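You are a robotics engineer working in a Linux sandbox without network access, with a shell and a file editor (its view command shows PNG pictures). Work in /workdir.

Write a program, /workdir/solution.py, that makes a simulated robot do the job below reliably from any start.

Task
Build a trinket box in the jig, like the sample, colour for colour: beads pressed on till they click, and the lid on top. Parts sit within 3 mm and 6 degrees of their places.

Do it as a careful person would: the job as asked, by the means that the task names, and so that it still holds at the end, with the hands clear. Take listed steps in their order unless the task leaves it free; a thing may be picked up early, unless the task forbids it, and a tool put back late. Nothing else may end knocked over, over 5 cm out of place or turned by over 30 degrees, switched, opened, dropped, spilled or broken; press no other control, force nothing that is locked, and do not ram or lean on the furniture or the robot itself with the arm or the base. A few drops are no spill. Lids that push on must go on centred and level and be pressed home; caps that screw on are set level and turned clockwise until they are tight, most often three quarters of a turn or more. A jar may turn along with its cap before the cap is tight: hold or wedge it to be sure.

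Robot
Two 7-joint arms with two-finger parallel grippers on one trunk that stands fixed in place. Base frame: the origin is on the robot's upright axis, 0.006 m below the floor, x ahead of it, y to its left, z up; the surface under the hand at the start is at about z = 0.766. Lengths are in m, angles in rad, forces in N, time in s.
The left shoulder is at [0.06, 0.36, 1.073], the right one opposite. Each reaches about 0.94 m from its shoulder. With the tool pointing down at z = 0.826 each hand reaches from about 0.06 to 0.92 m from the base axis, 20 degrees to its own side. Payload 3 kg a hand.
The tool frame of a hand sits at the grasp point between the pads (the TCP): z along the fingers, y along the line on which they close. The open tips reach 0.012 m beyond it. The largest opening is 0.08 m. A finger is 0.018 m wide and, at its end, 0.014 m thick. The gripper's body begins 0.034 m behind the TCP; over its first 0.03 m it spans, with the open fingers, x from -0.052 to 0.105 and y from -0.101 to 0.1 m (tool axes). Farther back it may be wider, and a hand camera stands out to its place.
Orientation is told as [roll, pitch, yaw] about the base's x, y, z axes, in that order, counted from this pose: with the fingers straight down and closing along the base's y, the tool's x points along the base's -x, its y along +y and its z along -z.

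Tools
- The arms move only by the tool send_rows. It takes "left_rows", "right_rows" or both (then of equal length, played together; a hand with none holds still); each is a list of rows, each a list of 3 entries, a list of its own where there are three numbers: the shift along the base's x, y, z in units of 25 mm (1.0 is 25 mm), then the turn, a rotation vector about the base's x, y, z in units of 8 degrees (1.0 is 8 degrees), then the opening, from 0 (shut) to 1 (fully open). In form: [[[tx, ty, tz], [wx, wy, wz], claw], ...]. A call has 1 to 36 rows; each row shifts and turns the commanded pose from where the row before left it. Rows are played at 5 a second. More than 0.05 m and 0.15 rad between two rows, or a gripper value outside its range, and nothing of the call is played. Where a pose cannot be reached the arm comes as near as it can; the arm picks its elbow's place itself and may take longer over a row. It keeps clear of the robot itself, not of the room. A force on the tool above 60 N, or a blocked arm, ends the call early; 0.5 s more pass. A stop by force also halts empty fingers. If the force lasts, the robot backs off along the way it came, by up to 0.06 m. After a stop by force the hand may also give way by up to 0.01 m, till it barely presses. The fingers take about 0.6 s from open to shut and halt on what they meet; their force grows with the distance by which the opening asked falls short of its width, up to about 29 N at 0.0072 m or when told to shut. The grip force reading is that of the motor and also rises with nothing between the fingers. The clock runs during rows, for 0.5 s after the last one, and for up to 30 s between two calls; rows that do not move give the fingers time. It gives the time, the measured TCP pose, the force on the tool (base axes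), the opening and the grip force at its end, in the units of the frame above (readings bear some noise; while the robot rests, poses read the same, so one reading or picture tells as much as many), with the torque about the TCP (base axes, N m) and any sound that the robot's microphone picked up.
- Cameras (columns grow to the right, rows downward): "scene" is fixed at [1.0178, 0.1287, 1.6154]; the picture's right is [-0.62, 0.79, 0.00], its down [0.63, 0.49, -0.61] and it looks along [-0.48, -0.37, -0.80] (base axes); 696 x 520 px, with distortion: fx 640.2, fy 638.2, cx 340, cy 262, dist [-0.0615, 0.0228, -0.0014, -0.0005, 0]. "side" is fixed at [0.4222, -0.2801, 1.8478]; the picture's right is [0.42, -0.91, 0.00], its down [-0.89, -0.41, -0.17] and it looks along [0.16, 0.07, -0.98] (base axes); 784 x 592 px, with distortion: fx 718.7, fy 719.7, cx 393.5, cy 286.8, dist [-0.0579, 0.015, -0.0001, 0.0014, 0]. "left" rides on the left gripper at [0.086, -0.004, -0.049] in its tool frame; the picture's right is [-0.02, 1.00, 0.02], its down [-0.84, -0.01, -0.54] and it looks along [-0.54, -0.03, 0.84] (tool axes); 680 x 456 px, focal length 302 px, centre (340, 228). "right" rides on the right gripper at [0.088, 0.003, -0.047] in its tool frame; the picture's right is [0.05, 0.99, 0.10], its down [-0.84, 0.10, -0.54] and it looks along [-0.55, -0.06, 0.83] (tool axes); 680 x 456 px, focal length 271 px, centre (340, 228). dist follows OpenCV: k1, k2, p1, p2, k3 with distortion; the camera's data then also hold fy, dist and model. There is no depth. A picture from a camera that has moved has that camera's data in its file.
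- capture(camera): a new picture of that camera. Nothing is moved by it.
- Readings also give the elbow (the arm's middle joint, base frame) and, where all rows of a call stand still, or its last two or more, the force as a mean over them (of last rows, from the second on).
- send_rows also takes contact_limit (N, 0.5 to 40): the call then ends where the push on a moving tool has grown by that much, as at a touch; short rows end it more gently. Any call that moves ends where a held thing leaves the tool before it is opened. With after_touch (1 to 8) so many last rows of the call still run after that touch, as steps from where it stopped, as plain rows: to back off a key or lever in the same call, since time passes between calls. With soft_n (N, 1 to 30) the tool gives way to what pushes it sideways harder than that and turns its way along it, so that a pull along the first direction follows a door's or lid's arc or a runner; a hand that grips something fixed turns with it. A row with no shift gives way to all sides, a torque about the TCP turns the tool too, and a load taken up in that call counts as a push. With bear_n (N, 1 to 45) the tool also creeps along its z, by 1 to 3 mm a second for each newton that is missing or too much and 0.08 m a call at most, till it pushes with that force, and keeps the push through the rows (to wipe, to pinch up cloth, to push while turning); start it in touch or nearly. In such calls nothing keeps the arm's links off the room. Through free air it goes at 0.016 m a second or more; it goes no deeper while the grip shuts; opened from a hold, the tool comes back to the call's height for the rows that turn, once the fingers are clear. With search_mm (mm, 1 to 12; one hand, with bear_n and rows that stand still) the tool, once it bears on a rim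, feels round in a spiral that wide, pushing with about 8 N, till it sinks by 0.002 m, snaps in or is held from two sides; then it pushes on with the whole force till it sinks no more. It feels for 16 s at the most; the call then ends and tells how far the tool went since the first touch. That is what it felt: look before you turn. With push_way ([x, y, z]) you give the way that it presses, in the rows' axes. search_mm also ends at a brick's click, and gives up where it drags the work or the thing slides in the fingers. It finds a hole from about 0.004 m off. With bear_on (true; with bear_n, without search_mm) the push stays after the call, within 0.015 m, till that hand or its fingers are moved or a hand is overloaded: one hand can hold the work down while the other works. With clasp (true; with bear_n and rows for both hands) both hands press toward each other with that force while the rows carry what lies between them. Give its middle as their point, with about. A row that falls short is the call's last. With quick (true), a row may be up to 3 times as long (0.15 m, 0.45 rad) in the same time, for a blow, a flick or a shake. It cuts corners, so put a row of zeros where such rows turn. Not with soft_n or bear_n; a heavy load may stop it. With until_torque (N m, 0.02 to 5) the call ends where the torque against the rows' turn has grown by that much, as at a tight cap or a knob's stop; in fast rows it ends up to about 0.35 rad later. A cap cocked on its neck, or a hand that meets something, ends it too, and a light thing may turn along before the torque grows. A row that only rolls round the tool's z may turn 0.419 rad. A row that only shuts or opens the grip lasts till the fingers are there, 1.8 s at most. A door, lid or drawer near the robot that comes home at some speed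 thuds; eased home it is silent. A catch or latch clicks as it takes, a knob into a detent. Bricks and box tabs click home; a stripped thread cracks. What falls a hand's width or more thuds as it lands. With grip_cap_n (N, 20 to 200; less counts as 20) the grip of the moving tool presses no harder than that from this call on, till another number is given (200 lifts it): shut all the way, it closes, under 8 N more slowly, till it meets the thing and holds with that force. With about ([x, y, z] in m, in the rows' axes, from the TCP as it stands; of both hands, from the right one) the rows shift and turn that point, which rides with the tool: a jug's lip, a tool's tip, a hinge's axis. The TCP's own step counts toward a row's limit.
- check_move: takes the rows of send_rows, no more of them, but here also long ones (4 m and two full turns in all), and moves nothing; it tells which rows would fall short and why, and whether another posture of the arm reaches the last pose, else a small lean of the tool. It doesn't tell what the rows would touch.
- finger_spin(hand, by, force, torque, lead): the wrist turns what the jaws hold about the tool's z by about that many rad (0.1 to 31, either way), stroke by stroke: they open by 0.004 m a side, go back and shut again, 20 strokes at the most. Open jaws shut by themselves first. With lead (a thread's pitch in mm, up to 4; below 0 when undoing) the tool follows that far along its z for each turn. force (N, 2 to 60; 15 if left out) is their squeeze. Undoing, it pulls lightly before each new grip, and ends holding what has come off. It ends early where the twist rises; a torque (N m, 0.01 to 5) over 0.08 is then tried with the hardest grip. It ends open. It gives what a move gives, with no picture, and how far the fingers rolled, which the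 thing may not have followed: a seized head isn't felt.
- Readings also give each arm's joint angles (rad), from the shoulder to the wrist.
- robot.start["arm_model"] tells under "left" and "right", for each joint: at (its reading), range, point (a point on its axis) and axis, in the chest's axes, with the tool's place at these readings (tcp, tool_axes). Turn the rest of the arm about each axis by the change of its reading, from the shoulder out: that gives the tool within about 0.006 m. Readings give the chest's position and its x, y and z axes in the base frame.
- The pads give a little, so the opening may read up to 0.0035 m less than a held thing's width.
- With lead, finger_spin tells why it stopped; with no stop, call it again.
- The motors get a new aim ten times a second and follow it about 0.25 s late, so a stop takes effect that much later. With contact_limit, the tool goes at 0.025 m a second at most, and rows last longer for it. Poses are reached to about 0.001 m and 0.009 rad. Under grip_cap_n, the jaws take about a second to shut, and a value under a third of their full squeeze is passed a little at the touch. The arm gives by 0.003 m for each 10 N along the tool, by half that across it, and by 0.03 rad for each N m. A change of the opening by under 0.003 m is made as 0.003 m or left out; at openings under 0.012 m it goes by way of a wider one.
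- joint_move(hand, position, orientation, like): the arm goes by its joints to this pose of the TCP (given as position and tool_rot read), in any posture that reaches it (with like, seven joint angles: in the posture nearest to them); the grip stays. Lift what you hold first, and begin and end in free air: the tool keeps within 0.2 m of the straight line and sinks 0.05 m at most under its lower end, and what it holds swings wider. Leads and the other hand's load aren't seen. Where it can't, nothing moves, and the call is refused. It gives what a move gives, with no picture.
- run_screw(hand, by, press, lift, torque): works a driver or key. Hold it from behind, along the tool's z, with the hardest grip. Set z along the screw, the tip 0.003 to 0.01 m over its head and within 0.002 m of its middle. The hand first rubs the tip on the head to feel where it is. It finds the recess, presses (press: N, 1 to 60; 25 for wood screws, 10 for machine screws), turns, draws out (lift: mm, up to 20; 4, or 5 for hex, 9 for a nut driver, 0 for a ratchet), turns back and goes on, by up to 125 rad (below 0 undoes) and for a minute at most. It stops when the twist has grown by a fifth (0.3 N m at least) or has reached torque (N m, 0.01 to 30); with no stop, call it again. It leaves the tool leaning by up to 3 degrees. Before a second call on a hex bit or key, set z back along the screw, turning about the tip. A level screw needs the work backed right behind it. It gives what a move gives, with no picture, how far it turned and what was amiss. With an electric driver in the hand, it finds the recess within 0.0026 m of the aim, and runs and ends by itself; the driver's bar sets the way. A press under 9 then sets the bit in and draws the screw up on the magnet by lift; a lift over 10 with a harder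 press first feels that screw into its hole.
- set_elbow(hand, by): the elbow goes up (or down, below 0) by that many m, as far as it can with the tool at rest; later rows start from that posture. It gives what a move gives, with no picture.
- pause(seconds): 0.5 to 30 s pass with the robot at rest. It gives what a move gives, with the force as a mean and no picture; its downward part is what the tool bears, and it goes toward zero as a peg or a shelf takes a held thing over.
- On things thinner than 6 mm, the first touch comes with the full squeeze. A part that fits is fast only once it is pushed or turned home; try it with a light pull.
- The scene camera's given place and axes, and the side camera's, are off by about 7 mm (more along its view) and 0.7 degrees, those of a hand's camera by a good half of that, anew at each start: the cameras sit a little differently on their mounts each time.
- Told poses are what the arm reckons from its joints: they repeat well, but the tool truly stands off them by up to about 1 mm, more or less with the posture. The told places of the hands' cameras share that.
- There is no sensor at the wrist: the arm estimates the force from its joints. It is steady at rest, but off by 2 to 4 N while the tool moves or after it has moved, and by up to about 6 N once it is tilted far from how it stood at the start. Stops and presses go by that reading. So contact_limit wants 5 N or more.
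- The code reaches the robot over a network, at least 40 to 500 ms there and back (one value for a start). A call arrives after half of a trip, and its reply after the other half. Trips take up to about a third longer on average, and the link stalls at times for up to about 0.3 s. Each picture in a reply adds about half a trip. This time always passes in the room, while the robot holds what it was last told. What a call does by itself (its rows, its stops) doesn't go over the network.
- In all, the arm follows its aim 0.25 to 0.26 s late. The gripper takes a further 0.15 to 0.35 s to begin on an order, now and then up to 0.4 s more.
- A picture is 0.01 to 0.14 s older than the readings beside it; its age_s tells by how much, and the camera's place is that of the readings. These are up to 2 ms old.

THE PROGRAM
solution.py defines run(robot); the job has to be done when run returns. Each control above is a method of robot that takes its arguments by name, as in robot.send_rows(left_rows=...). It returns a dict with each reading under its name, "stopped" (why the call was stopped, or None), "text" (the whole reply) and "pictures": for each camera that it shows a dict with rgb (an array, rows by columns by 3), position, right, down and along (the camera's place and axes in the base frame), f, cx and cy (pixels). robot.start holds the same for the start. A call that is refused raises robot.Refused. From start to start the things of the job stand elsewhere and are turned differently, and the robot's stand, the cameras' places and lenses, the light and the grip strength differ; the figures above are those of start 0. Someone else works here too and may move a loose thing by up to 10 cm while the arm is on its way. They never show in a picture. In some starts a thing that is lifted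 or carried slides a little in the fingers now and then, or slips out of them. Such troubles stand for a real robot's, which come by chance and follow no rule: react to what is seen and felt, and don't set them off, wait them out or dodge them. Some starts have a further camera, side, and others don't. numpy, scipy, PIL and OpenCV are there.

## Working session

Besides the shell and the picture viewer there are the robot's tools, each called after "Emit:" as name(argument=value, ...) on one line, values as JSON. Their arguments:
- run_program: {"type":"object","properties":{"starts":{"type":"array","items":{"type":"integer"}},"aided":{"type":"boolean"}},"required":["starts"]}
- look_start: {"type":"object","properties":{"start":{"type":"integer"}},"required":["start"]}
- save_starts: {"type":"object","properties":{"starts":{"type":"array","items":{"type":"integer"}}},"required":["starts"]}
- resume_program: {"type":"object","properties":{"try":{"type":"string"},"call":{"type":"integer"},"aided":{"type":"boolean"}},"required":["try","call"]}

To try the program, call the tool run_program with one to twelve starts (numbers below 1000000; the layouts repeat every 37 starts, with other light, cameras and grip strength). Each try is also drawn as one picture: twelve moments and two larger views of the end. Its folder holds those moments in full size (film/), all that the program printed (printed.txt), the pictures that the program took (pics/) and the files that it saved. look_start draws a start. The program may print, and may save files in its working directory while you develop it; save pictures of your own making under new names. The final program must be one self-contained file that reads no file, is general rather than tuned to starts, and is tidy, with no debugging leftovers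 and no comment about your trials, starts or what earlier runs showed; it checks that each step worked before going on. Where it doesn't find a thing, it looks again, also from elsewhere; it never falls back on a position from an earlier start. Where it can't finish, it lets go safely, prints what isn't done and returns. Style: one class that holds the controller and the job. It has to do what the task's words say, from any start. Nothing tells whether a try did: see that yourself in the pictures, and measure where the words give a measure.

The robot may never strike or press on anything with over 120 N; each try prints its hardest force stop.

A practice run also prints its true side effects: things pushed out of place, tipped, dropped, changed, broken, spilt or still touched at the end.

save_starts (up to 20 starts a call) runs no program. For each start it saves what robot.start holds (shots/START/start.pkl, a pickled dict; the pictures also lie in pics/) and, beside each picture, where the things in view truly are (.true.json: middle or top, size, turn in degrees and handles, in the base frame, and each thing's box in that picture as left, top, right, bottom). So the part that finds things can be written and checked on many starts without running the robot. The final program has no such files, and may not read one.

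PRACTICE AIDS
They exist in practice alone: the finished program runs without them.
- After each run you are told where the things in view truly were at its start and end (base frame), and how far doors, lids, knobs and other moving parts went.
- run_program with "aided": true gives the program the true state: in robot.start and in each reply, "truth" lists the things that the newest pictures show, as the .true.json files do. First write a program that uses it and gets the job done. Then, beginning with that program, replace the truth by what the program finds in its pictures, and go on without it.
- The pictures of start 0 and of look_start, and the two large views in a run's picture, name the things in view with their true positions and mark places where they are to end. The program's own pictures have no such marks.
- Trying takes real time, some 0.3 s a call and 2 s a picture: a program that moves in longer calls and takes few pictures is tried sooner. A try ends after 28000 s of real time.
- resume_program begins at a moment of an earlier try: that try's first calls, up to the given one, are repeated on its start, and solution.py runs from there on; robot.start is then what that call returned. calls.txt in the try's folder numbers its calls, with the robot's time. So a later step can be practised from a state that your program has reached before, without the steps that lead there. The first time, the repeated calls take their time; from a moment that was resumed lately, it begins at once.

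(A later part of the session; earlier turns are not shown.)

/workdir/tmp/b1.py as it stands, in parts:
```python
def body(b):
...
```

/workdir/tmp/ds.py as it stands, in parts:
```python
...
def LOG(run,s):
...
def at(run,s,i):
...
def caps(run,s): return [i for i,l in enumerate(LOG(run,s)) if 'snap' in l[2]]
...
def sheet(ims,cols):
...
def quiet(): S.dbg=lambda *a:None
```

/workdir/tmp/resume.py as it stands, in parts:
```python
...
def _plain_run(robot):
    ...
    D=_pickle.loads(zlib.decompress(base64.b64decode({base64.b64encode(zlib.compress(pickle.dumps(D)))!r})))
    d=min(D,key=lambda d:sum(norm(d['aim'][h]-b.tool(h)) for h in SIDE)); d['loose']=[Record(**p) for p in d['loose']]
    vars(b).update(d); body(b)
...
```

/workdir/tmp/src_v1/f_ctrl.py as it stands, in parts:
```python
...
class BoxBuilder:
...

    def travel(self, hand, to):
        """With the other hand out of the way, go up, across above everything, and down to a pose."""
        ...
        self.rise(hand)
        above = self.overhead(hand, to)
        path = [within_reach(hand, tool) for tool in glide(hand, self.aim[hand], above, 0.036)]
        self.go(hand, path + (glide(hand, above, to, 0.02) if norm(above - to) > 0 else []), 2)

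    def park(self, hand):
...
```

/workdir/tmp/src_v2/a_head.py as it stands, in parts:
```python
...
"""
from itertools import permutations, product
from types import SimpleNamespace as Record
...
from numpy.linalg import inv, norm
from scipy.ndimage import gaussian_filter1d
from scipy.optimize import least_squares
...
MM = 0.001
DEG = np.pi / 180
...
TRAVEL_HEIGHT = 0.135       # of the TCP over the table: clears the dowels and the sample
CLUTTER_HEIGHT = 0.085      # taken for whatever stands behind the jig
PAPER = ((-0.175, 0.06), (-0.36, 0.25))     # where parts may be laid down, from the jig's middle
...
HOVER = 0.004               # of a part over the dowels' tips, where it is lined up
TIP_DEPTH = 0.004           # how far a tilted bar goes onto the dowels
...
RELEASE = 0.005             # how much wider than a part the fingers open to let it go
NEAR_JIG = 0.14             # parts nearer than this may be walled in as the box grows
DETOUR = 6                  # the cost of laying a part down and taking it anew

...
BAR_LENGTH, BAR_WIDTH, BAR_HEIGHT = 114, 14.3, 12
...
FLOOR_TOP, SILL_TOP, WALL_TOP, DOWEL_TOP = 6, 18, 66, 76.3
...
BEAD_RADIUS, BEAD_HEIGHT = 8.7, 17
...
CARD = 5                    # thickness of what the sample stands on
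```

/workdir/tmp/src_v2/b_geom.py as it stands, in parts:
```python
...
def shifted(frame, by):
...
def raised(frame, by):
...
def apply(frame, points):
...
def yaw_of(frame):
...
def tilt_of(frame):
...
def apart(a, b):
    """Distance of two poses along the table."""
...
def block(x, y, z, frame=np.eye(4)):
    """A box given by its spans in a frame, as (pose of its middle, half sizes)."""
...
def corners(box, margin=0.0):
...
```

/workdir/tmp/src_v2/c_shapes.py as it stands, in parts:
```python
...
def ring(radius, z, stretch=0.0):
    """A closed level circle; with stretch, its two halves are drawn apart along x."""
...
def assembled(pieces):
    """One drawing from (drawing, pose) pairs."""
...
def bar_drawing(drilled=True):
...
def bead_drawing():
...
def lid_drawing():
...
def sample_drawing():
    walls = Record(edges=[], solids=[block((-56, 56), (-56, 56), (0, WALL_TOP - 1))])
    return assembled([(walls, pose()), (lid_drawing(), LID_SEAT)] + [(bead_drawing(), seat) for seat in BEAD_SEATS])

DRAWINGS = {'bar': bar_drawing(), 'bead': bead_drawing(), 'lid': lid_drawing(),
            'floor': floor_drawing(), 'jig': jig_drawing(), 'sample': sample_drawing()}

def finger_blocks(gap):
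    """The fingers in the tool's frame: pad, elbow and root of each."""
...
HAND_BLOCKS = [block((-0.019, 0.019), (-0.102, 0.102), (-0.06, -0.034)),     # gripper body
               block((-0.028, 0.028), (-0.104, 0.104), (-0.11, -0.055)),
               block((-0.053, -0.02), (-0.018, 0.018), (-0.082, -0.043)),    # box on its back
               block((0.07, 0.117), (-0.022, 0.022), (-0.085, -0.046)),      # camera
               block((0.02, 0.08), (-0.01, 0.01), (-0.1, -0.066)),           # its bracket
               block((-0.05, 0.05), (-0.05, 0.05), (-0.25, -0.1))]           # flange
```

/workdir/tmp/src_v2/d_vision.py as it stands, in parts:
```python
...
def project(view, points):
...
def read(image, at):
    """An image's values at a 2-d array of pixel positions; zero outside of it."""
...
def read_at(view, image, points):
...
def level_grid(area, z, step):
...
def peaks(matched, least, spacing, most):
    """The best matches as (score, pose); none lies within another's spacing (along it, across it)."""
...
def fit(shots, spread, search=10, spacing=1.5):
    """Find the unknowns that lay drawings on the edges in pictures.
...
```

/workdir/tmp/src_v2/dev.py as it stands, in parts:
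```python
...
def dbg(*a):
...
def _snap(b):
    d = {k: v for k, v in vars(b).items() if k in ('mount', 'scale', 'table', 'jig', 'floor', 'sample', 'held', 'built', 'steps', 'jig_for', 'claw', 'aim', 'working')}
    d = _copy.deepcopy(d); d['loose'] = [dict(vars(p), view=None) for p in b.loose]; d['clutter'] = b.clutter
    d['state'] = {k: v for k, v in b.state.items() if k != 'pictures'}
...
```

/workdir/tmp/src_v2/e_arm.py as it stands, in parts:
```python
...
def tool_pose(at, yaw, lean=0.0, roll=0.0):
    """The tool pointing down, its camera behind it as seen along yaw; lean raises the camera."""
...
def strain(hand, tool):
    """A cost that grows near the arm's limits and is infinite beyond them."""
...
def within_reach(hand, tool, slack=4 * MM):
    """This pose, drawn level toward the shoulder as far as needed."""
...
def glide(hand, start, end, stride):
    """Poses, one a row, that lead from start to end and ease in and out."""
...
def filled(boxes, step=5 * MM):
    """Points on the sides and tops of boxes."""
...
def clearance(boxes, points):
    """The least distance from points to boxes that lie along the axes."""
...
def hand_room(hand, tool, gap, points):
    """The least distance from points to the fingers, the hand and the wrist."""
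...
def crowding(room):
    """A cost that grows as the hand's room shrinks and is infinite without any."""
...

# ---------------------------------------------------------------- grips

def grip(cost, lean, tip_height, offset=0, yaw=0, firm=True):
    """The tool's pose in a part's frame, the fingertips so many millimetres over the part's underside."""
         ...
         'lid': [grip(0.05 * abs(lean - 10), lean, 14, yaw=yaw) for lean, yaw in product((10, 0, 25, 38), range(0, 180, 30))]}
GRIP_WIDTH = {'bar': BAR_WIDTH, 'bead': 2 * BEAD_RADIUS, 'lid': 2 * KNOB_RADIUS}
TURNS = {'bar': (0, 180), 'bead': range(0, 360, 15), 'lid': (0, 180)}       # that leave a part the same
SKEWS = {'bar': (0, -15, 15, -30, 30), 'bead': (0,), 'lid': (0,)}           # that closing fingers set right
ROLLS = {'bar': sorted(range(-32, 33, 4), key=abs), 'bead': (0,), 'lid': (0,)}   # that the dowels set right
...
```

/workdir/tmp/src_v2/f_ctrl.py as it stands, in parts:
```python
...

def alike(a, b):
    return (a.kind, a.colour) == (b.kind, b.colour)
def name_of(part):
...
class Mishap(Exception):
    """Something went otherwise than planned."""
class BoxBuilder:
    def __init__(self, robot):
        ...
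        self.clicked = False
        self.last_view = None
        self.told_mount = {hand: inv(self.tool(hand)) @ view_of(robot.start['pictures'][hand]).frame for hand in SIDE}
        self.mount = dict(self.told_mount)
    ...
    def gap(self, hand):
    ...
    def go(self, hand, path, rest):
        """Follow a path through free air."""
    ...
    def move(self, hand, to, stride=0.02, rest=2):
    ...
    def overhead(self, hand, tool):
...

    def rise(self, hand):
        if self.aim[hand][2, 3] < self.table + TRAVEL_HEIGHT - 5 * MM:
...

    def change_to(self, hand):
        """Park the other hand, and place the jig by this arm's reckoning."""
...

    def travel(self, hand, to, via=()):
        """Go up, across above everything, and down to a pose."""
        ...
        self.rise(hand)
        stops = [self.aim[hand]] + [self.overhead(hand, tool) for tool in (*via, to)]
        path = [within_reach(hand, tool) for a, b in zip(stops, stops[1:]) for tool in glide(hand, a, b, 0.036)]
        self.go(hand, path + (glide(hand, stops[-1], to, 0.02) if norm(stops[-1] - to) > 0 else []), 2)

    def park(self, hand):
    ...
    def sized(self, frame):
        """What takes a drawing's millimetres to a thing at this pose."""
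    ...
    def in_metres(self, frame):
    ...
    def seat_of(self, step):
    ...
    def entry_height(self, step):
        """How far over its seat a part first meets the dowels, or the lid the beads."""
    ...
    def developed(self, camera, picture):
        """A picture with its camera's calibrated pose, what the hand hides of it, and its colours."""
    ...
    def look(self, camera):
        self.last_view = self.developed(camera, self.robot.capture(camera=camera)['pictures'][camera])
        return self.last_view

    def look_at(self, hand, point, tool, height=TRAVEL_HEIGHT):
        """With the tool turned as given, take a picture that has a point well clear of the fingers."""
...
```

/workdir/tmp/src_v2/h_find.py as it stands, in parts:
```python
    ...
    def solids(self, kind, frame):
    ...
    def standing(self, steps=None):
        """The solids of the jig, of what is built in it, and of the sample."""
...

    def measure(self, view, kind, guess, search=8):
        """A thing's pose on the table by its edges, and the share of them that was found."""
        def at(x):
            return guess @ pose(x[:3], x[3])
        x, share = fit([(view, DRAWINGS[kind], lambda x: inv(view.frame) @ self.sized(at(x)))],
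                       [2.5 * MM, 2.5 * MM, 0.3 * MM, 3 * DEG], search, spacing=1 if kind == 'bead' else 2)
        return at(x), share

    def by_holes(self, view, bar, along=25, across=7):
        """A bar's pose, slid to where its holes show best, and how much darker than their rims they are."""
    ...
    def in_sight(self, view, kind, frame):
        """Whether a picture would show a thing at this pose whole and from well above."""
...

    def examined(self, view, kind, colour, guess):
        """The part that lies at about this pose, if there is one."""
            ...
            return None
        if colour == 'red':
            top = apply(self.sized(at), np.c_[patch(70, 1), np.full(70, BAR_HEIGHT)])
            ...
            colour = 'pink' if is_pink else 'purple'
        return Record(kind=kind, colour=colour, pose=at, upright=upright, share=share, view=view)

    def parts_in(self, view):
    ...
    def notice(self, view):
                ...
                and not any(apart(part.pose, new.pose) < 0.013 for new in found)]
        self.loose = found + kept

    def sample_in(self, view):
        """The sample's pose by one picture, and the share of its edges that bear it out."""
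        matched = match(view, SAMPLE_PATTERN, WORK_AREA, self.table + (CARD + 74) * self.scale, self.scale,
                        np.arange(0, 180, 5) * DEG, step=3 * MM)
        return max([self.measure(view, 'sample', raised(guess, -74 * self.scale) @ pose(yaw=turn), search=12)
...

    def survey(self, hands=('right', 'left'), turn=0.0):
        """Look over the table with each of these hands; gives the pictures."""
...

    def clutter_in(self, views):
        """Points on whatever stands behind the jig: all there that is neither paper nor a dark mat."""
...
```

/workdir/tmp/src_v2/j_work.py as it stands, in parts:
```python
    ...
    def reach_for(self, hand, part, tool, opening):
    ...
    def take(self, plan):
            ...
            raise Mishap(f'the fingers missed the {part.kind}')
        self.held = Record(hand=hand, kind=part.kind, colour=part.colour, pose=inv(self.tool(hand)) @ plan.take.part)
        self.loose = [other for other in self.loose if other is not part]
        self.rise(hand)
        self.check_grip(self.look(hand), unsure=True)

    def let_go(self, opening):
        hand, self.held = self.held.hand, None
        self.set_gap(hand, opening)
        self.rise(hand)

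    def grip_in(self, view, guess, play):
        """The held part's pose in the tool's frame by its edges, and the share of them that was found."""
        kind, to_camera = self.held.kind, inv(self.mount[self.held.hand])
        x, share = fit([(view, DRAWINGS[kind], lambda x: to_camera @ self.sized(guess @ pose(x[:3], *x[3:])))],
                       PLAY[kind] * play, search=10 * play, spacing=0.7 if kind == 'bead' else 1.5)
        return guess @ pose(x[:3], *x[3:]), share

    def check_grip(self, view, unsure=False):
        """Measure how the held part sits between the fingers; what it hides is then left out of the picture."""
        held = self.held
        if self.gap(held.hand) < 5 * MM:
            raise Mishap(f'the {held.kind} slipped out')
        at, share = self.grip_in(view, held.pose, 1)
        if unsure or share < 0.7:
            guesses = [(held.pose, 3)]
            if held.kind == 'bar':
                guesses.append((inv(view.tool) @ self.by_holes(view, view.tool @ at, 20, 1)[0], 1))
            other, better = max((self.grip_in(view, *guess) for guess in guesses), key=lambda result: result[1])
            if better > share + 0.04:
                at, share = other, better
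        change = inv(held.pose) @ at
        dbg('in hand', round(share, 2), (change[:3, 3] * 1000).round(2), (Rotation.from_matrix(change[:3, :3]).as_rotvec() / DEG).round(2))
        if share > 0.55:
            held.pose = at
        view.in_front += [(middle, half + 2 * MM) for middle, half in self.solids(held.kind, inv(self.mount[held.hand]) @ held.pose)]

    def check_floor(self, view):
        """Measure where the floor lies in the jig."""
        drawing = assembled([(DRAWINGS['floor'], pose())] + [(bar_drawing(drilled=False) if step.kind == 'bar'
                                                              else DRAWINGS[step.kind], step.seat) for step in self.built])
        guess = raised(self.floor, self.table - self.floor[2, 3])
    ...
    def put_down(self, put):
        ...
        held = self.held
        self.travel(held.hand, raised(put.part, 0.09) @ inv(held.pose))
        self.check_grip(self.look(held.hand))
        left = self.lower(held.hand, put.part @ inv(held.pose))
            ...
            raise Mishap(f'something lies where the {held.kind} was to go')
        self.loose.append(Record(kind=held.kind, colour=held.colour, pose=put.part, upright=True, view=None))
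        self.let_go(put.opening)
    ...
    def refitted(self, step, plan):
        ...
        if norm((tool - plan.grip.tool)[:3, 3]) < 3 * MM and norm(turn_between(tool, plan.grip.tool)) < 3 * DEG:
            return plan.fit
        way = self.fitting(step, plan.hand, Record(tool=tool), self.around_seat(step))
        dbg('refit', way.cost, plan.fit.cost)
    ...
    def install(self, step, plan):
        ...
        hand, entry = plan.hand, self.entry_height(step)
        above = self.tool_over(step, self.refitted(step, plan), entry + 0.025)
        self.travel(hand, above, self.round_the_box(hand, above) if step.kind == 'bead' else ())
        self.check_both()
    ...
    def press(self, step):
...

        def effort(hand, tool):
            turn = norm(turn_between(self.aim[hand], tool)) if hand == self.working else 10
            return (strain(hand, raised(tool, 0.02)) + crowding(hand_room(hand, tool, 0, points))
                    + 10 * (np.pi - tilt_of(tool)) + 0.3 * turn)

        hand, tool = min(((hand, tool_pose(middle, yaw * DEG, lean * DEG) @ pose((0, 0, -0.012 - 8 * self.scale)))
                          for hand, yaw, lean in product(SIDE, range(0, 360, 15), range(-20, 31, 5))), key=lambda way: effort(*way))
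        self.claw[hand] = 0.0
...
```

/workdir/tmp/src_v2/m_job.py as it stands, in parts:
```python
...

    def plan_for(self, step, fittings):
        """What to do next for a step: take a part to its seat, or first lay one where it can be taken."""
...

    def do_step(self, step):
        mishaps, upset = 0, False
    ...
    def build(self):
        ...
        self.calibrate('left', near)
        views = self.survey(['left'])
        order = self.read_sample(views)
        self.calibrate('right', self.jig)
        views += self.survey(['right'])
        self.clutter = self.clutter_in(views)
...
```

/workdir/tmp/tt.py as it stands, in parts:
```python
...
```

```bash
cd /workdir/tmp
python3 - <<'E'
from ds import *
quiet(); ims=[]; L=LOG(11,5)
for i in (310,312,317,319,321,324,327,331,333,335):
    b,v=at(11,5,i); t=[t for t in L[i][2]['truth'] if 'bead' in t['name'] and t['tilt']>45 and t['centre'][2]>0.7]
    if not t: continue
    p=np.array(t[0]['centre']); c=project(v,p[None])[0]; d=norm(p-v.frame[:3,3]); n=int(0.04/d*v.focal[0]); print(i,t[0]['yaw'],t[0]['size'],t[0]['foot_top_z'],(v.frame[:3,3]-p)*1000)
    ims.append(cv2.resize(cv2.getRectSubPix(np.clip(v.rgb[:,:,::-1],0,255).astype(np.uint8),(n,n),tuple(map(float,c))),(280,280),interpolation=cv2.INTER_CUBIC))
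sheet(ims,5)
E
```

```text
310 97.0 [0.017, 0.017, 0.017] [0.757, 0.779] [ -34.31 -129.49  273.27]
312 97.0 [0.017, 0.017, 0.017] [0.757, 0.779] [ -19.31 -299.49  273.27]
317 97.0 [0.017, 0.017, 0.017] [0.757, 0.779] [ -65.11 -125.71  265.79]
319 97.0 [0.017, 0.017, 0.017] [0.757, 0.779] [-58.91  28.4  268.21]
321 97.0 [0.017, 0.017, 0.017] [0.757, 0.779] [-72.91 187.9  268.11]
324 97.0 [0.017, 0.017, 0.017] [0.757, 0.779] [ -2.38 -14.18 206.8 ]
327 97.0 [0.017, 0.017, 0.017] [0.757, 0.779] [ -9.73 -66.81 119.79]
331 76.0 [0.017, 0.017, 0.017] [0.875, 0.897] [-10.13 -68.61  89.49]
333 5.0 [0.017, 0.017, 0.017] [0.856, 0.878] [-67.53 -12.79  89.53]
335 5.0 [0.017, 0.017, 0.017] [0.834, 0.857] [-67.93 -11.99  89.23]
```

View /workdir/tmp/m.png

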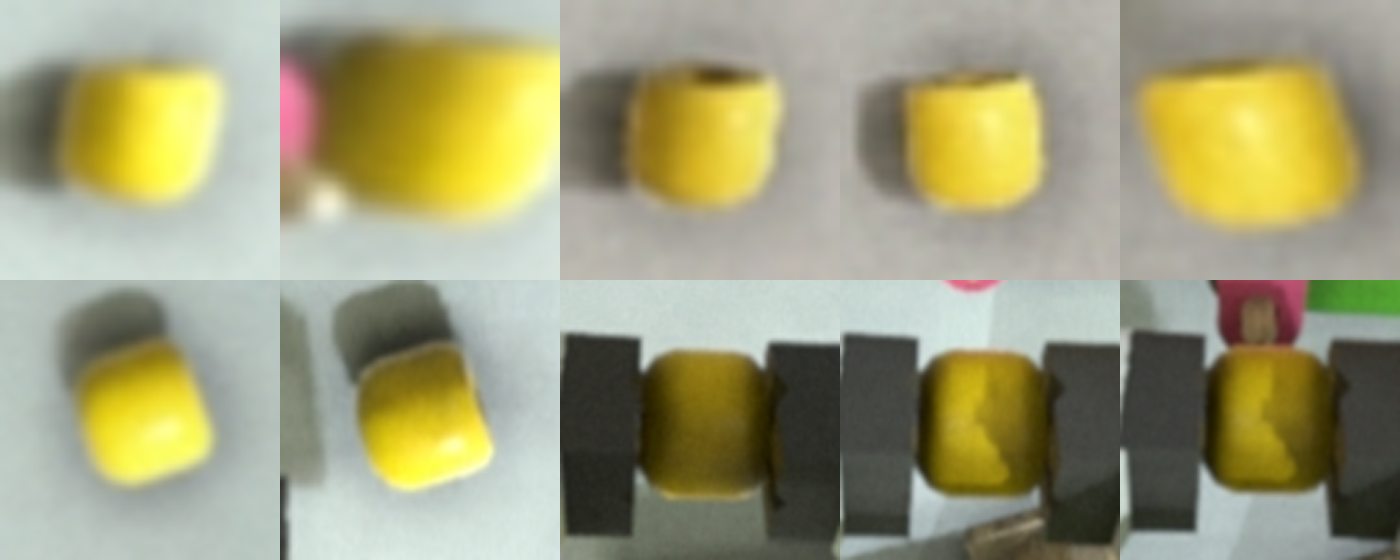

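```bash
cd /workdir && python3 - <<'E'
p='src/c_shapes.py'; s=open(p).read()
import re
s=re.sub(r'profile = \[\(6.9, 0\).*','profile = [(7.1, 0), (8.2, 2.6), (8.7, 5.5), (8.9, 8.5), (8.7, 12), (8, 14.6), (6.2, 16.7), (4, 17.4)]',s)
s+="HAND_CORNERS = np.vstack([corners(box) for box in HAND_BLOCKS + finger_blocks(0.02)])\n"
s=s.replace("walls = Record(edges=[], solids=[block((-56, 56), (-56, 56), (0, WALL_TOP - 1))])","walls = Record(edges=[], solids=[block((-56, 56), (-56, 56), (0, WALL_TOP - 1)), block((-60, 60), (-60, 60), (-CARD, 3))])")
open(p,'w').write(s)

p='src/e_arm.py'; s=open(p).read()
a=s.index("def grip("); b=s.index("GRIP_WIDTH =")
s=s[:a]+'''def grip(cost, lean, tip_height, offset=0, yaw=0, turns=(0, 180), firm=True, laid=None):
    """The tool's pose in a part's frame, the fingertips so many millimetres over the part's underside.

    The part's turns make no difference to it. A firm grip can fit a part. A part that is to be laid down
    otherwise than it was taken has the grip for that in laid.
    """
    height = tip_height + 12 * np.cos(lean * DEG) + 9 * abs(np.sin(lean * DEG))
    tool = tool_pose((offset * MM, 0, height * MM), yaw * DEG, lean * DEG)
    return Record(cost=cost, tool=tool, turns=turns, firm=firm, laid=laid, name=(lean, tip_height, offset, yaw))


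ALL_ROUND = range(0, 360, 15)
GRIPS = {'bar': [grip(0.05 * abs(lean) + 0.05 * abs(offset - 8), lean, 2, offset, firm=lean >= 0 and 0 < offset < 35)
                 for lean, offset in product((0, 10, 20, 30, 38, 45, -15, -30), (8, 19, 30, 42, -10, -30))],
         'bead': [grip(0.1 * abs(lean), lean, 2, turns=ALL_ROUND, firm=lean >= 0) for lean in (0, 8, 16, 24, 32, 40, -15)],
         'lid': [grip(0.05 * abs(lean - 10), lean, 14, yaw=yaw) for lean, yaw in product((10, 0, 25, 38), range(0, 180, 30))]}
RIGHTING_GRIPS = [grip(0, 45, 2, 2, turns=(0,), laid=grip(0, -22, 1.5, turns=ALL_ROUND)),      # stand a bead up
                  grip(0, -22, 2, -3, turns=(180,), laid=grip(0, 45, 1.5, turns=ALL_ROUND))]
'''+s[b:]
s=re.sub(r"TURNS = .*\n","",s)
open(p,'w').write(s)

p='src/a_head.py'; s=open(p).read()
s=s.replace("CLUTTER_HEIGHT =","CARRY_HEIGHT = 0.033        # of a carried part's underside: clears the loose parts\nCLUTTER_HEIGHT =")
s=s.replace("NEAR_JIG = 0.14             # parts nearer than this may be walled in as the box grows\n","")
s=s.replace("from itertools","from collections import Counter\nfrom itertools").replace("import gaussian_filter1d","import gaussian_filter1d, maximum_filter1d")
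open(p,'w').write(s)

p='src/h_find.py'; s=open(p).read()
a=s.index("    def measure("); b=s.index("    def by_holes")
s=s[:a]+'''    def measure(self, view, kind, guess, search=8):
        """A thing's pose on a level by its edges, and the share of them that was found."""
        small = 'bead' in kind
        x, share = fit([(view, DRAWINGS[kind], lambda x: inv(view.frame) @ self.sized(guess @ pose(x[:3], x[3])))],
                       [2.5 * MM, 2.5 * MM, 0.3 * MM, (10 if small else 3) * DEG], search, spacing=1 if small else 2)
        return guess @ pose(x[:3], x[3]), share

'''+s[b:]
a=s.index("    def examined("); b=s.index("        if colour == 'red':")
s=s[:a]+'''    def shows_hole(self, view, end):
        """Whether a bead's end, a pose whose z points out of it, has the hole; None if the picture cannot tell."""
        eye = apply(inv(end), view.frame[:3, 3])
        if eye[2] < 0.4 * norm(eye):
            return None
        middle, rim = (read_at(view, view.rgb, apply(self.sized(end), ring(radius, 0))).sum(1) for radius in (1, 5.2))
        return middle.mean() < 0.8 * np.percentile(rim, 25)

    def bead_in(self, view, guess):
        """A bead's pose, the share of its edges and whether it is upright. If it lies, x points to its top."""
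        at, share = self.measure(view, 'bead', guess)
        tries = [self.measure(view, 'lying bead', guess @ pose(yaw=yaw * DEG), 5) for yaw in range(0, 360, 30) if share < 0.85]
        lying, better = max(tries, key=lambda result: result[1], default=(None, 0))
        if better < share + 0.1:
            return at, share, not self.shows_hole(view, raised(at, BEAD_HEIGHT * self.scale))
        end, other = self.in_metres(LYING) @ pose(pitch=np.pi), lying @ pose(yaw=np.pi)
        if self.shows_hole(view, other @ end) or self.shows_hole(view, lying @ end) is np.False_:
            lying = other
        return lying, better, False

    def bar_in(self, view, guess):
        """A bar's pose, the share of its edges and whether its holes point up."""
        at, share = self.measure(view, 'bar', guess)
        slid, depth = self.by_holes(view, at)
        if depth > 0.12:
            return *self.measure(view, 'bar', slid, search=0), True
        return *self.measure(view, 'edgewise bar', at), False

    def examined(self, view, kind, colour, guess):
        """The part that lies at about this pose, if there is one."""
        if kind == 'lid':
            at, share, upright = *self.measure(view, kind, guess), True
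        else:
            at, share, upright = self.bar_in(view, guess) if kind == 'bar' else self.bead_in(view, guess)
        if share < 0.66 or not self.in_sight(view, kind, at):
            return None
'''+s[b:]
s=s.replace("        return middle.mean() < 0.8 * np.percentile(rim, 25)","        return bool(middle.mean() < 0.8 * np.percentile(rim, 25))").replace("is np.False_","is False")
s=s.replace("return Record(kind=kind, colour=colour, pose=at, upright=upright, share=share, view=view)","return loose_part(kind, colour, at, upright)")
a=s.index("    def survey("); b=s.index("    def clutter_in")
s=s[:a]+'''    def overview(self, hand, ahead, aside, turn=0):
        """Take note of the parts around a place, given from the jig's middle; gives the picture."""
        point = apply(self.jig, (ahead, aside, 0))
        self.claw[hand] = 1.0
        view = self.look_at(hand, point, tool_pose(point, yaw_of(self.jig) + turn * DEG, 12 * DEG), 0.23)
        self.notice(view)
        return view

    def survey(self, hand):
        """Look over a hand's side of the table; gives the pictures."""
        return [self.overview(hand, -0.085, SIDE[hand] * aside) for aside in (0.0, 0.16, 0.31)]

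'''+s[b:]
open(p,'w').write(s)

p='src/c_shapes.py'; s=open(p).read()
s=s.replace('''DRAWINGS = {'bar': bar_drawing(), 'bead': bead_drawing(), 'lid': lid_drawing(),
''','''def edgewise_bar_drawing():
    bar = bar_drawing()
    return assembled([(Record(edges=bar.edges[1:2], solids=bar.solids), pose((0, BAR_HEIGHT / 2, BAR_WIDTH / 2), roll=np.pi / 2))])


LYING = pose((-BEAD_HEIGHT / 2, 0, BEAD_RADIUS), pitch=np.pi / 2)
DRAWINGS = {'bar': bar_drawing(), 'bead': bead_drawing(), 'lid': lid_drawing(),
            'edgewise bar': edgewise_bar_drawing(), 'lying bead': assembled([(bead_drawing(), LYING)]),
''')
open(p,'w').write(s)

p='src/f_ctrl.py'; s=open(p).read()
s=s.replace('''def alike(a, b):''','''def loose_part(kind, colour, at, upright=True, astray=False):
    """A part that is still to be fitted. One that is astray does not lie flat on the table."""
    return Record(kind=kind, colour=colour, pose=at, upright=upright, astray=astray)


def alike(a, b):''')
s=s.replace("        self.last_view = None\n","")
s=s.replace("""        self.last_view = self.developed(camera, self.robot.capture(camera=camera)['pictures'][camera])
        return self.last_view
""","""        return self.developed(camera, self.robot.capture(camera=camera)['pictures'][camera])
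""")
a=s.index("    def rise("); b=s.index("    def change_to")
s=s[:a]+'''    def rise(self, hand, height=TRAVEL_HEIGHT):
        """Go straight up to a height over the table, unless the tool is there already."""
        by = self.table + height - self.aim[hand][2, 3]
        if by > 5 * MM:
            self.go(hand, [within_reach(hand, tool, 0) for tool in glide(hand, self.aim[hand], raised(self.aim[hand], by), 0.016)], 2)

'''+s[b:]
s=s.replace("def travel(self, hand, to, via=()):","def travel(self, hand, to):")
s=s.replace("""        stops = [self.aim[hand]] + [self.overhead(hand, tool) for tool in (*via, to)]
        path = [within_reach(hand, tool) for a, b in zip(stops, stops[1:]) for tool in glide(hand, a, b, 0.036)]
        self.go(hand, path + (glide(hand, stops[-1], to, 0.02) if norm(stops[-1] - to) > 0 else []), 2)
""","""        above = self.overhead(hand, to)
        path = [within_reach(hand, tool) for tool in glide(hand, self.aim[hand], above, 0.036)]
        self.go(hand, path + (glide(hand, above, to, 0.02) if norm(above - to) > 0 else []), 2)
""")
open(p,'w').write(s)
E
cat > src/i_plan.py <<'E'

    # ------------------------------------------------------------ planning
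    # A plan tells which hand comes down on which part and how (take), and what is done then (action).

    def obstacles(self, near, but=None):
        """Points on everything around a pose, except on one loose part."""
        boxes = self.standing() + [box for part in self.loose if part is not but for box in self.solids(part.kind, part.pose)]
        points = np.vstack([filled([(middle, half + MM) for middle, half in boxes if half[2] > MM]), self.clutter])
        return points[norm(points - near[:3, 3], axis=1) < 0.3]

    def room_around(self, kind, frame, points):
        return clearance(self.solids(kind, pose()), apply(inv(frame), points))

    def effort(self, hand, tool, gap, points):
        """The cost of having the tool at a pose."""
        cost = strain(hand, tool)
        if cost == np.inf or apply(tool, HAND_CORNERS)[:, 2].min() < self.table - MM:
            return np.inf
        return cost + crowding(hand_room(hand, tool, gap, points))

    def hold(self, part, hand, grip, points, skews=(0,)):
        """The best way for a hand to have this grip on a loose part: the tool's pose and the opening."""
        best = NO_WAY
        for skew, turn in product(skews, grip.turns):
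            square = part.pose @ pose(yaw=turn * DEG) @ grip.tool
            tool = pose(square[:3, 3], skew * DEG) @ shifted(square, -square[:3, 3])
            least = strain(hand, tool) + 0.2 * abs(skew)
            if least >= best.cost or skew and self.room_around(part.kind, tool @ inv(grip.tool), points) < 2 * MM:
                continue
            width = (GRIP_WIDTH[part.kind] * self.scale + 0.02 * abs(np.sin(skew * DEG))) / np.cos(skew * DEG)
            for spare, tightness in ((0.014, 0), (0.008, 0.5), (0.004, 2)):
                if least + tightness < best.cost:
                    cost = tightness + 0.2 * abs(skew) + self.effort(hand, tool, width + spare, points)
                    best = cheapest([best, Record(cost=cost, tool=tool, opening=width + spare, part=tool @ inv(grip.tool))])
        return best

    def around_seat(self, step):
        """The obstacles around a seat; a bead's own dowel is none."""
        seat = self.seat_of(step)
        points = self.obstacles(seat)
        if step.kind == 'bead':
            local = apply(inv(seat), points)
            points = points[(local[:, 2] > 2 * MM) & (norm(local[:, :2], axis=1) > 0.01)]
        return points

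    def fitting(self, step, hand, grip, points):
        """The best way to bring a part to its seat with this grip: its turn and roll, and how far it slides by itself."""
        seat, best = self.seat_of(step), NO_WAY
        entry = self.entry_height(step)
        opening = GRIP_WIDTH[step.kind] * self.scale + RELEASE
        for roll, turn in product(ROLLS[step.kind], grip.turns):
            tilt = pose(yaw=turn * DEG, roll=roll * DEG)
            if roll:
                slides = [entry - TIP_DEPTH]
            else:
                slides = np.arange(0, max(MM, entry - 0.014), 3 * MM) if step.kind == 'bar' else [0.0]
            for slide in slides:
                tool = raised(seat, slide) @ tilt @ grip.tool
                cost = max(strain(hand, tool), strain(hand, raised(tool, entry + HOVER - slide)))
                cost += 100 * slide + 0.4 * abs(roll) + (20 if roll else 0)
                if cost < best.cost:
                    cost += crowding(hand_room(hand, tool, opening, points))
                    best = cheapest([best, Record(cost=cost, tilt=tilt, slide=slide, rolled=bool(roll))])
        return best

    def fittings(self, step):
        """All hands and grips with which a step can be done, the best first."""
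        points = self.around_seat(step)
        ways = [(hand, grip, self.fitting(step, hand, grip, points)) for hand in SIDE for grip in GRIPS[step.kind] if grip.firm]
        return ranked(Record(cost=grip.cost + way.cost, hand=hand, grip=grip, way=way) for hand, grip, way in ways)

    def takings(self, part, points):
        """All hands and grips with which a part can be taken up, the best first."""
        grips = RIGHTING_GRIPS if part.kind == 'bead' and not part.upright else []
        ways = [(hand, grip, self.hold(part, hand, grip, points, SKEWS[part.kind]))
                for hand in SIDE for grip in grips + GRIPS[part.kind]]
        return ranked(Record(cost=grip.cost + take.cost + (2 * DETOUR if grips and not grip.laid else 0),
                             hand=hand, grip=grip, take=take) for hand, grip, take in ways)

    def direct_plan(self, part, points, fittings):
        """The best plan that brings a part straight to its seat."""
        best = NO_WAY
        for option in fittings:
            extra = option.cost - fittings[0].cost
            if extra < min(best.cost, DETOUR):
                take = self.hold(part, option.hand, option.grip, points)
                best = cheapest([best, Record(cost=extra + take.cost, action='fit', part=part, hand=option.hand,
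                                              grip=option.grip, take=take, way=option.way)])
        return best

    def stroke_plan(self, part, points, opening, strokes):
        """The best of some strokes, each given by its own cost, the tool's poses and where it shifts the part."""
        best = NO_WAY
        for (cost, path, shift), hand in product(strokes, SIDE):
            for tool in path:
                cost += self.effort(hand, tool, opening, points) if cost < best.cost else 0
            best = cheapest([best, Record(cost=cost, action='stroke', part=part, hand=hand, path=path[1:], shift=shift,
                                          take=Record(tool=path[0], opening=opening))])
        return best

    def tipping_plan(self, part, points):
        """The best plan that tips a bar from its edge onto its face: one pad sweeps it over, rising as it goes."""
        strokes = []
        for option, turn, side in product(GRIPS['bar'], (0, np.pi), (-1, 1)):
            across = side * part.pose[:3, 1]
            start = shifted(part.pose @ pose(yaw=turn) @ option.tool, 0.007 * across)
            strokes.append((option.cost, [start, shifted(start, 0.019 * across + (0, 0, 0.013))], 0.013 * across))
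        return self.stroke_plan(part, points, 0.032, strokes)

    def dragging_plan(self, part, points):
        """The best plan that draws a bar into the open with the shut fingertips on its top."""
        near = cKDTree(points[:, :2])
        axis = apply(self.sized(part.pose), np.outer(np.linspace(-50, 50, 26), (1, 0, 0)))

        def room(shift):
            return near.query((axis + shift)[:, :2])[0].min()

        def gain(shift):
            ahead = apply(inv(self.jig), axis + shift)[:, 0]
            if ahead.min() < PAPER[0][0] or min(room(shift * k / 8) for k in range(9)) < min(room(0), 0.01) - MM / 2:
                return -np.inf
            return min(room(shift), 0.04) - 0.4 * max(0, ahead.mean()) - 0.1 * norm(shift)

        shift = max((length * pose(yaw=way * DEG)[:3, 0] for way in ALL_ROUND for length in (0.02, 0.035, 0.06)), key=gain)
        strokes = []
        for lean, offset, yaw in product((12, 28, 45), (0, -20, 20, -40, 40), range(0, 360, 30)):
            touch = part.pose @ tool_pose(np.multiply((offset, 0, BAR_HEIGHT), self.scale), yaw * DEG, lean * DEG)
            start = touch @ pose((0.009, 0, -0.012))
            pressed = raised(start, -4 * MM)
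            strokes.append((2 * DETOUR + 0.03 * lean + 0.1 * abs(offset), [start, pressed, shifted(pressed, shift)], shift))
        return self.stroke_plan(part, points[points[:, 2] > part.pose[2, 3] + 8 * MM], 0.0, strokes) if gain(shift) > -np.inf else NO_WAY

    def onward_plan(self, part, points, fittings):
        """The best plan for a part without moving it elsewhere first."""
        if part.astray or not part.upright and part.kind != 'bar':
            return NO_WAY
        return self.direct_plan(part, points, fittings) if part.upright else self.tipping_plan(part, points)

    def free_places(self, part):
        """Poses on the paper where a part would have room, each with the obstacles around it."""
        points = np.vstack([self.obstacles(self.jig @ pose((0, aside, 0)), part) for aside in (-0.2, 0.2)])
        grid = apply(self.jig, level_grid(PAPER, 0, 0.01))
        room = np.minimum(cKDTree(points[:, :2]).query(grid[..., :2])[0], 0.08) - 0.1 * norm(grid - part.pose[:3, 3], axis=2)
        room -= 0.1 * abs(apply(inv(self.jig), grid)[..., 0] + 0.09)
        for _, spot in peaks((grid, room + 1, 0 * room), 0.5, (0.035, 0.035), 24):
            near = points[norm(points - spot[:3, 3], axis=1) < 0.25]
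            for yaw in range(0, 1 if part.kind == 'bead' else 180, 15):
                place = spot @ pose(yaw=yaw * DEG)
                outline = np.vstack([corners(box) for box in self.solids(part.kind, inv(self.jig) @ place)])
                if outline[:, 0].min() > PAPER[0][0] - 0.012 and self.room_around(part.kind, place, near) > 0.012:
                    yield place, near

    def relay_plan(self, part, points, fittings):
        """The best plan that lays a part down elsewhere, where it is easy to go on with."""
        best, takings = NO_WAY, self.takings(part, points)[:8]
        for place, near in self.free_places(part) if takings else ():
            moved = loose_part(part.kind, part.colour, place, part.upright or part.kind == 'bead')
            onward = min(self.onward_plan(moved, near, fittings[:8]).cost, 3 * DETOUR)
            for option in takings:
                cost = DETOUR + onward + option.cost
                if cost < best.cost:
                    put = self.hold(moved, option.hand, option.grip.laid or option.grip, near)
                    best = cheapest([best, Record(cost=cost + put.cost, action='lay', part=part, hand=option.hand,
                                                  grip=option.grip, take=option.take, put=put)])
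            if best.cost < DETOUR + takings[0].cost + 1:
                break
        return best

    def plan_for(self, parts, fittings):
        """The best plan for any of these parts; the roundabout ones are only sought when they may be better."""
        cases = [(part, self.obstacles(part.pose, part)) for part in parts]
        plans = [self.onward_plan(part, points, fittings) for part, points in cases]
        if cheapest(plans).cost > DETOUR:
            plans += [self.relay_plan(part, points, fittings) for part, points in cases]
        if cheapest(plans).cost > 2 * DETOUR:
            plans += [self.dragging_plan(part, points) for part, points in cases if part.kind == 'bar']
        return ranked(plans)

    def spare_place(self):
        """The best way to lay the held part on the table."""
        held, best = self.held, NO_WAY
        for place, near in self.free_places(loose_part(held.kind, held.colour, self.tool(held.hand) @ held.pose)):
            best = cheapest([best, self.hold(loose_part(held.kind, held.colour, place), held.hand, self.present_grip(), near)])
            if best.cost < 1:
                break
        if best is NO_WAY:
            raise Mishap(f'there is no room to lay the {held.kind} down')
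        return best

    def present_grip(self):
        return Record(tool=inv(self.held.pose), turns=GRIPS[self.held.kind][0].turns)
E
python3 - <<'E'
p='/workdir/src/e_arm.py'; s=open(p).read()
s=s.replace('''# ---------------------------------------------------------------- grips
''','''NO_WAY = Record(cost=np.inf)


def ranked(options):
    """Those options that can be done, the cheapest first."""
    return sorted((option for option in options if option.cost < np.inf), key=lambda option: option.cost)


def cheapest(options):
    return (ranked(options) + [NO_WAY])[0]


# ---------------------------------------------------------------- grips
''')
open(p,'w').write(s)

p='/workdir/src/j_work.py'; s=open(p).read()
a=s.index("        self.held = Record("); b=s.index("    def let_go")
s=s[:a]+'''        self.held = Record(hand=hand, kind=part.kind, colour=part.colour,
                           pose=inv(self.tool(hand)) @ plan.take.tool @ inv((plan.grip.laid or plan.grip).tool))
        self.forget(part)
        self.rise(hand, self.safe_height(self.aim[hand]))
        self.check_grip(self.look(hand), unsure=True)

    def stroke(self, plan):
        """Tip or drag a bar."""
        self.reach_for(plan.hand, plan.part, plan.take.tool, plan.take.opening)
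        for tool in plan.path:
            self.move(plan.hand, tool, 5 * MM, rest=1)
            dbg('stroke', ((self.tool(plan.hand) - tool)[:3, 3] * 1000).round(1), self.state[plan.hand + '_ft_force'])
        plan.part.pose = shifted(plan.part.pose, plan.shift)
        self.rise(plan.hand)

    def safe_height(self, tool):
        """The least height over the table at which the tool and the held part, over this place, clear everything."""
        held, points = self.held, self.obstacles(tool)
        sag = tool[2, 3] - min(corners(box)[:, 2].min() for box in self.solids(held.kind, tool @ held.pose))
        points, height = points[points[:, 2] > self.table + CARRY_HEIGHT], sag + CARRY_HEIGHT + 0.08
        while height > sag + CARRY_HEIGHT + MM:
            lower = within_reach(held.hand, raised(tool, self.table + height - 0.008 - tool[2, 3]))
            if min(hand_room(held.hand, lower, 0.016, points), self.room_around(held.kind, lower @ held.pose, points)) < 0.011:
                break
            height -= 0.008
        return height

    def carry(self, to, via=()):
        """Carry the held part to a pose, no higher than the things on the way demand, so that it cannot fall far."""
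        hand, start = self.held.hand, self.aim[self.held.hand]
        stops = [raised(tool, start[2, 3] - tool[2, 3]) for tool in (start, *via, to)]
        path = [tool for a, b in zip(stops, stops[1:]) for tool in glide(hand, a, b, 0.022)]
        heights = maximum_filter1d([self.safe_height(tool) for tool in path], 3)
        heights = np.minimum(np.maximum.accumulate(heights), np.maximum.accumulate(heights[::-1])[::-1])
        rows = np.arange(len(path))
        heights = (heights - 0.02 * abs(rows - rows[:, None])).max(1)
        path = [within_reach(hand, raised(tool, self.table + height - tool[2, 3])) for tool, height in zip(path, heights)]
        self.go(hand, glide(hand, start, path[0], 0.02) + path[1:] + glide(hand, path[-1], to, 0.016), 2)

'''+s[b:]
s=s.replace("        self.travel(held.hand, raised(put.part, 0.09) @ inv(held.pose))\n","        above = put.part @ inv(held.pose)\n        self.carry(raised(above, self.table + self.safe_height(above) - above[2, 3]))\n")
s=s.replace("self.loose.append(Record(kind=held.kind, colour=held.colour, pose=put.part, upright=True, view=None))","self.loose.append(loose_part(held.kind, held.colour, put.part))")
s=s.replace("plan.fit","plan.way").replace("self.fitting(step, plan.hand, Record(tool=tool), self.around_seat(step))","self.fitting(step, plan.hand, self.present_grip(), self.around_seat(step))")
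s=s.replace("""        above = self.tool_over(step, self.refitted(step, plan), entry + 0.025)
        self.travel(hand, above, self.round""","""        above = within_reach(hand, self.tool_over(step, self.refitted(step, plan), entry + 0.016), 0)
        self.carry(above, self.round""")
s=s.replace("""            return (strain(hand, raised(tool, 0.02)) + crowding(hand_room(hand, tool, 0, points))
                    + 10 * (np.pi - tilt_of(tool)) + 0.3 * turn)
""","""            return self.effort(hand, tool, 0, points) + 10 * (np.pi - tilt_of(tool)) + 0.3 * turn
""").replace("def effort(hand, tool):","def cost(hand, tool):").replace("effort(*way)","cost(*way)")
open(p,'w').write(s)

p='/workdir/src/h_find.py'; s=open(p).read()
s=s.replace('''        self.loose = found + kept
''','''        self.loose = found + kept
        return found

    def forget(self, part):
        self.loose = [other for other in self.loose if other is not part]
''')
open(p,'w').write(s)

p='/workdir/src/m_job.py'; s=open(p).read()
a=s.index("    def plan_for"); b=s.index("    def do_step")
s=s[:a]+'''    def missing(self):
        """The kinds and colours of the parts that are still needed and whose places are not known."""
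        needed, known = (Counter((part.kind, part.colour) for part in parts) for parts in (self.steps[len(self.built):], self.loose))
        return list(needed - known)

    def search(self):
        """Look from one place after another until no part is missing."""
        hands = sorted(SIDE, key=lambda hand: hand != self.working)
        for hand in hands:
            if self.missing():
                self.survey(hand)
        for hand, (ahead, aside, turn) in product(hands, ((0.03, 0.3, 180), (0.05, 0.09, 180), (-0.12, 0.05, 180), (-0.12, 0.42, 0))):
            if self.missing():
                self.overview(hand, ahead, SIDE[hand] * aside, turn)

    def seen_closely(self, plan):
        """The part of a plan, as a close look shows it."""
        part, point = plan.part, plan.part.pose[:3, 3]
        lean = -15 if part.kind == 'bead' and not part.upright else 18
        self.claw[plan.hand] = 1.0
        for turn in (0, 180, 90):
            view = self.look_at(plan.hand, point, tool_pose(point, yaw_of(plan.take.tool) + turn * DEG, lean * DEG))
            for found in self.notice(view):
                if found.kind == part.kind and apart(found.pose, part.pose) < 0.013:
                    return found
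            if not any(other is part for other in self.loose):
                break
        self.forget(part)
        return None

    def work_on(self, step):
        """Do the next thing that a step needs. True when its part is in place."""
        self.search()
        fittings = self.fittings(step)
        parts = [part for part in self.loose if part.astray] or [part for part in self.loose if alike(part, step)]
        plans = self.plan_for(parts, fittings)
        if not plans:
            raise Mishap(f'no {name_of(step)} can be ' + ('taken' if parts else 'found'))
        plan = min(plans, key=lambda plan: plan.cost + 10 * apart(plan.part.pose, self.seat_of(step)))
        if not plan.part.astray:
            part = self.seen_closely(plan)
            if not part or not alike(part, step) or part.upright != plan.part.upright:
                return False
            plan = min(self.plan_for([part], fittings), key=lambda other: other.cost, default=plan)
        dbg('plan', len(self.built), name_of(plan.part), plan.action, plan.hand, plan.action != 'stroke' and plan.grip.name, round(plan.cost, 1), plan.part.pose[:2, 3], plan.part.upright, plan.action == 'fit' and plan.way.rolled)
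        if plan.action == 'stroke':
            self.stroke(plan)
            return False
        self.take(plan)
        if plan.action == 'lay':
            self.put_down(plan.put)
            return False
        self.install(step, plan)
        return True

    def recover(self):
        """After a mishap: get the hand free, and look how things lie around it."""
        hand = self.working
        if self.held and self.gap(hand) < 5 * MM:
            self.held = None
        ahead, aside, _ = apply(inv(self.jig), self.tool(hand)[:3, 3])
        if self.held:
            self.rise(hand, self.safe_height(self.aim[hand]))
            self.put_down(self.spare_place())
        self.rise(hand)
        self.overview(hand, ahead - 0.03, aside)

'''+s[b:]
s=s.replace("self.survey(['left'])","self.survey('left')").replace("self.survey(['right'])","self.survey('right')")
open(p,'w').write(s)
E
sed -i "s/dict(vars(p), view=None)/dict(vars(p))/" src/dev.py; sed -i "s/d\['loose'\]=\[Record(\*\*p) for p in d\['loose'\]\]/d['loose']=[loose_part(p['kind'],p['colour'],p['pose'],p['upright'],p.get('astray',False)) for p in d['loose']]/" tmp/ds.py tmp/resume.py; ./build.sh src/dev.py; cd tmp; python3 - <<'E'
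from ds import *
quiet()
for s,I in ((5,(310,317,319,321,324,327)),(0,caps(11,0)[-6:]),(7,caps(11,7)[-6:]),(10,caps(11,10)[-6:])):
    for i in I:
        b,v=at(11,s,i); t=time.time(); F=b.parts_in(v)
        print(s,i,len(F),round(time.time()-t,1),[(name_of(p),p.pose[:2,3].round(3).tolist(),round(yaw_of(p.pose)/DEG),p.upright) for p in F if not p.upright or s!=0])
E
```

```text
5 310 1 2.8 [('bead', [0.627, -0.029], 0, True)]
5 317 1 2.7 [('bead', [0.627, -0.029], 0, True)]
5 319 1 2.6 [('bead', [0.628, -0.028], 1, True)]
5 321 1 2.8 [('bead', [0.628, -0.027], 20, False)]
5 324 1 2.3 [('bead', [0.627, -0.029], 107, False)]
5 327 0 0.8 []
0 103 10 2.9 [('purple bar', [0.501, -0.164], 84, False)]
0 105 9 2.9 []
0 107 6 2.9 []
0 110 11 3.2 [('purple bar', [0.501, -0.163], 84, False), ('plain bar', [0.535, -0.432], 56, False)]
0 112 8 3.0 []
0 114 5 3.0 []
7 361 0 2.6 []
7 363 0 2.6 []
7 365 0 2.7 []
7 368 0 2.6 []
7 370 0 2.5 []
7 372 0 2.7 []
10 338 0 2.7 []
10 340 0 2.5 []
10 342 0 2.5 []
10 345 1 2.8 [('plain bar', [0.591, -0.383], 115, False)]
10 347 1 3.1 [('plain bar', [0.599, -0.382], 114, False)]
10 349 0 2.8 []
```

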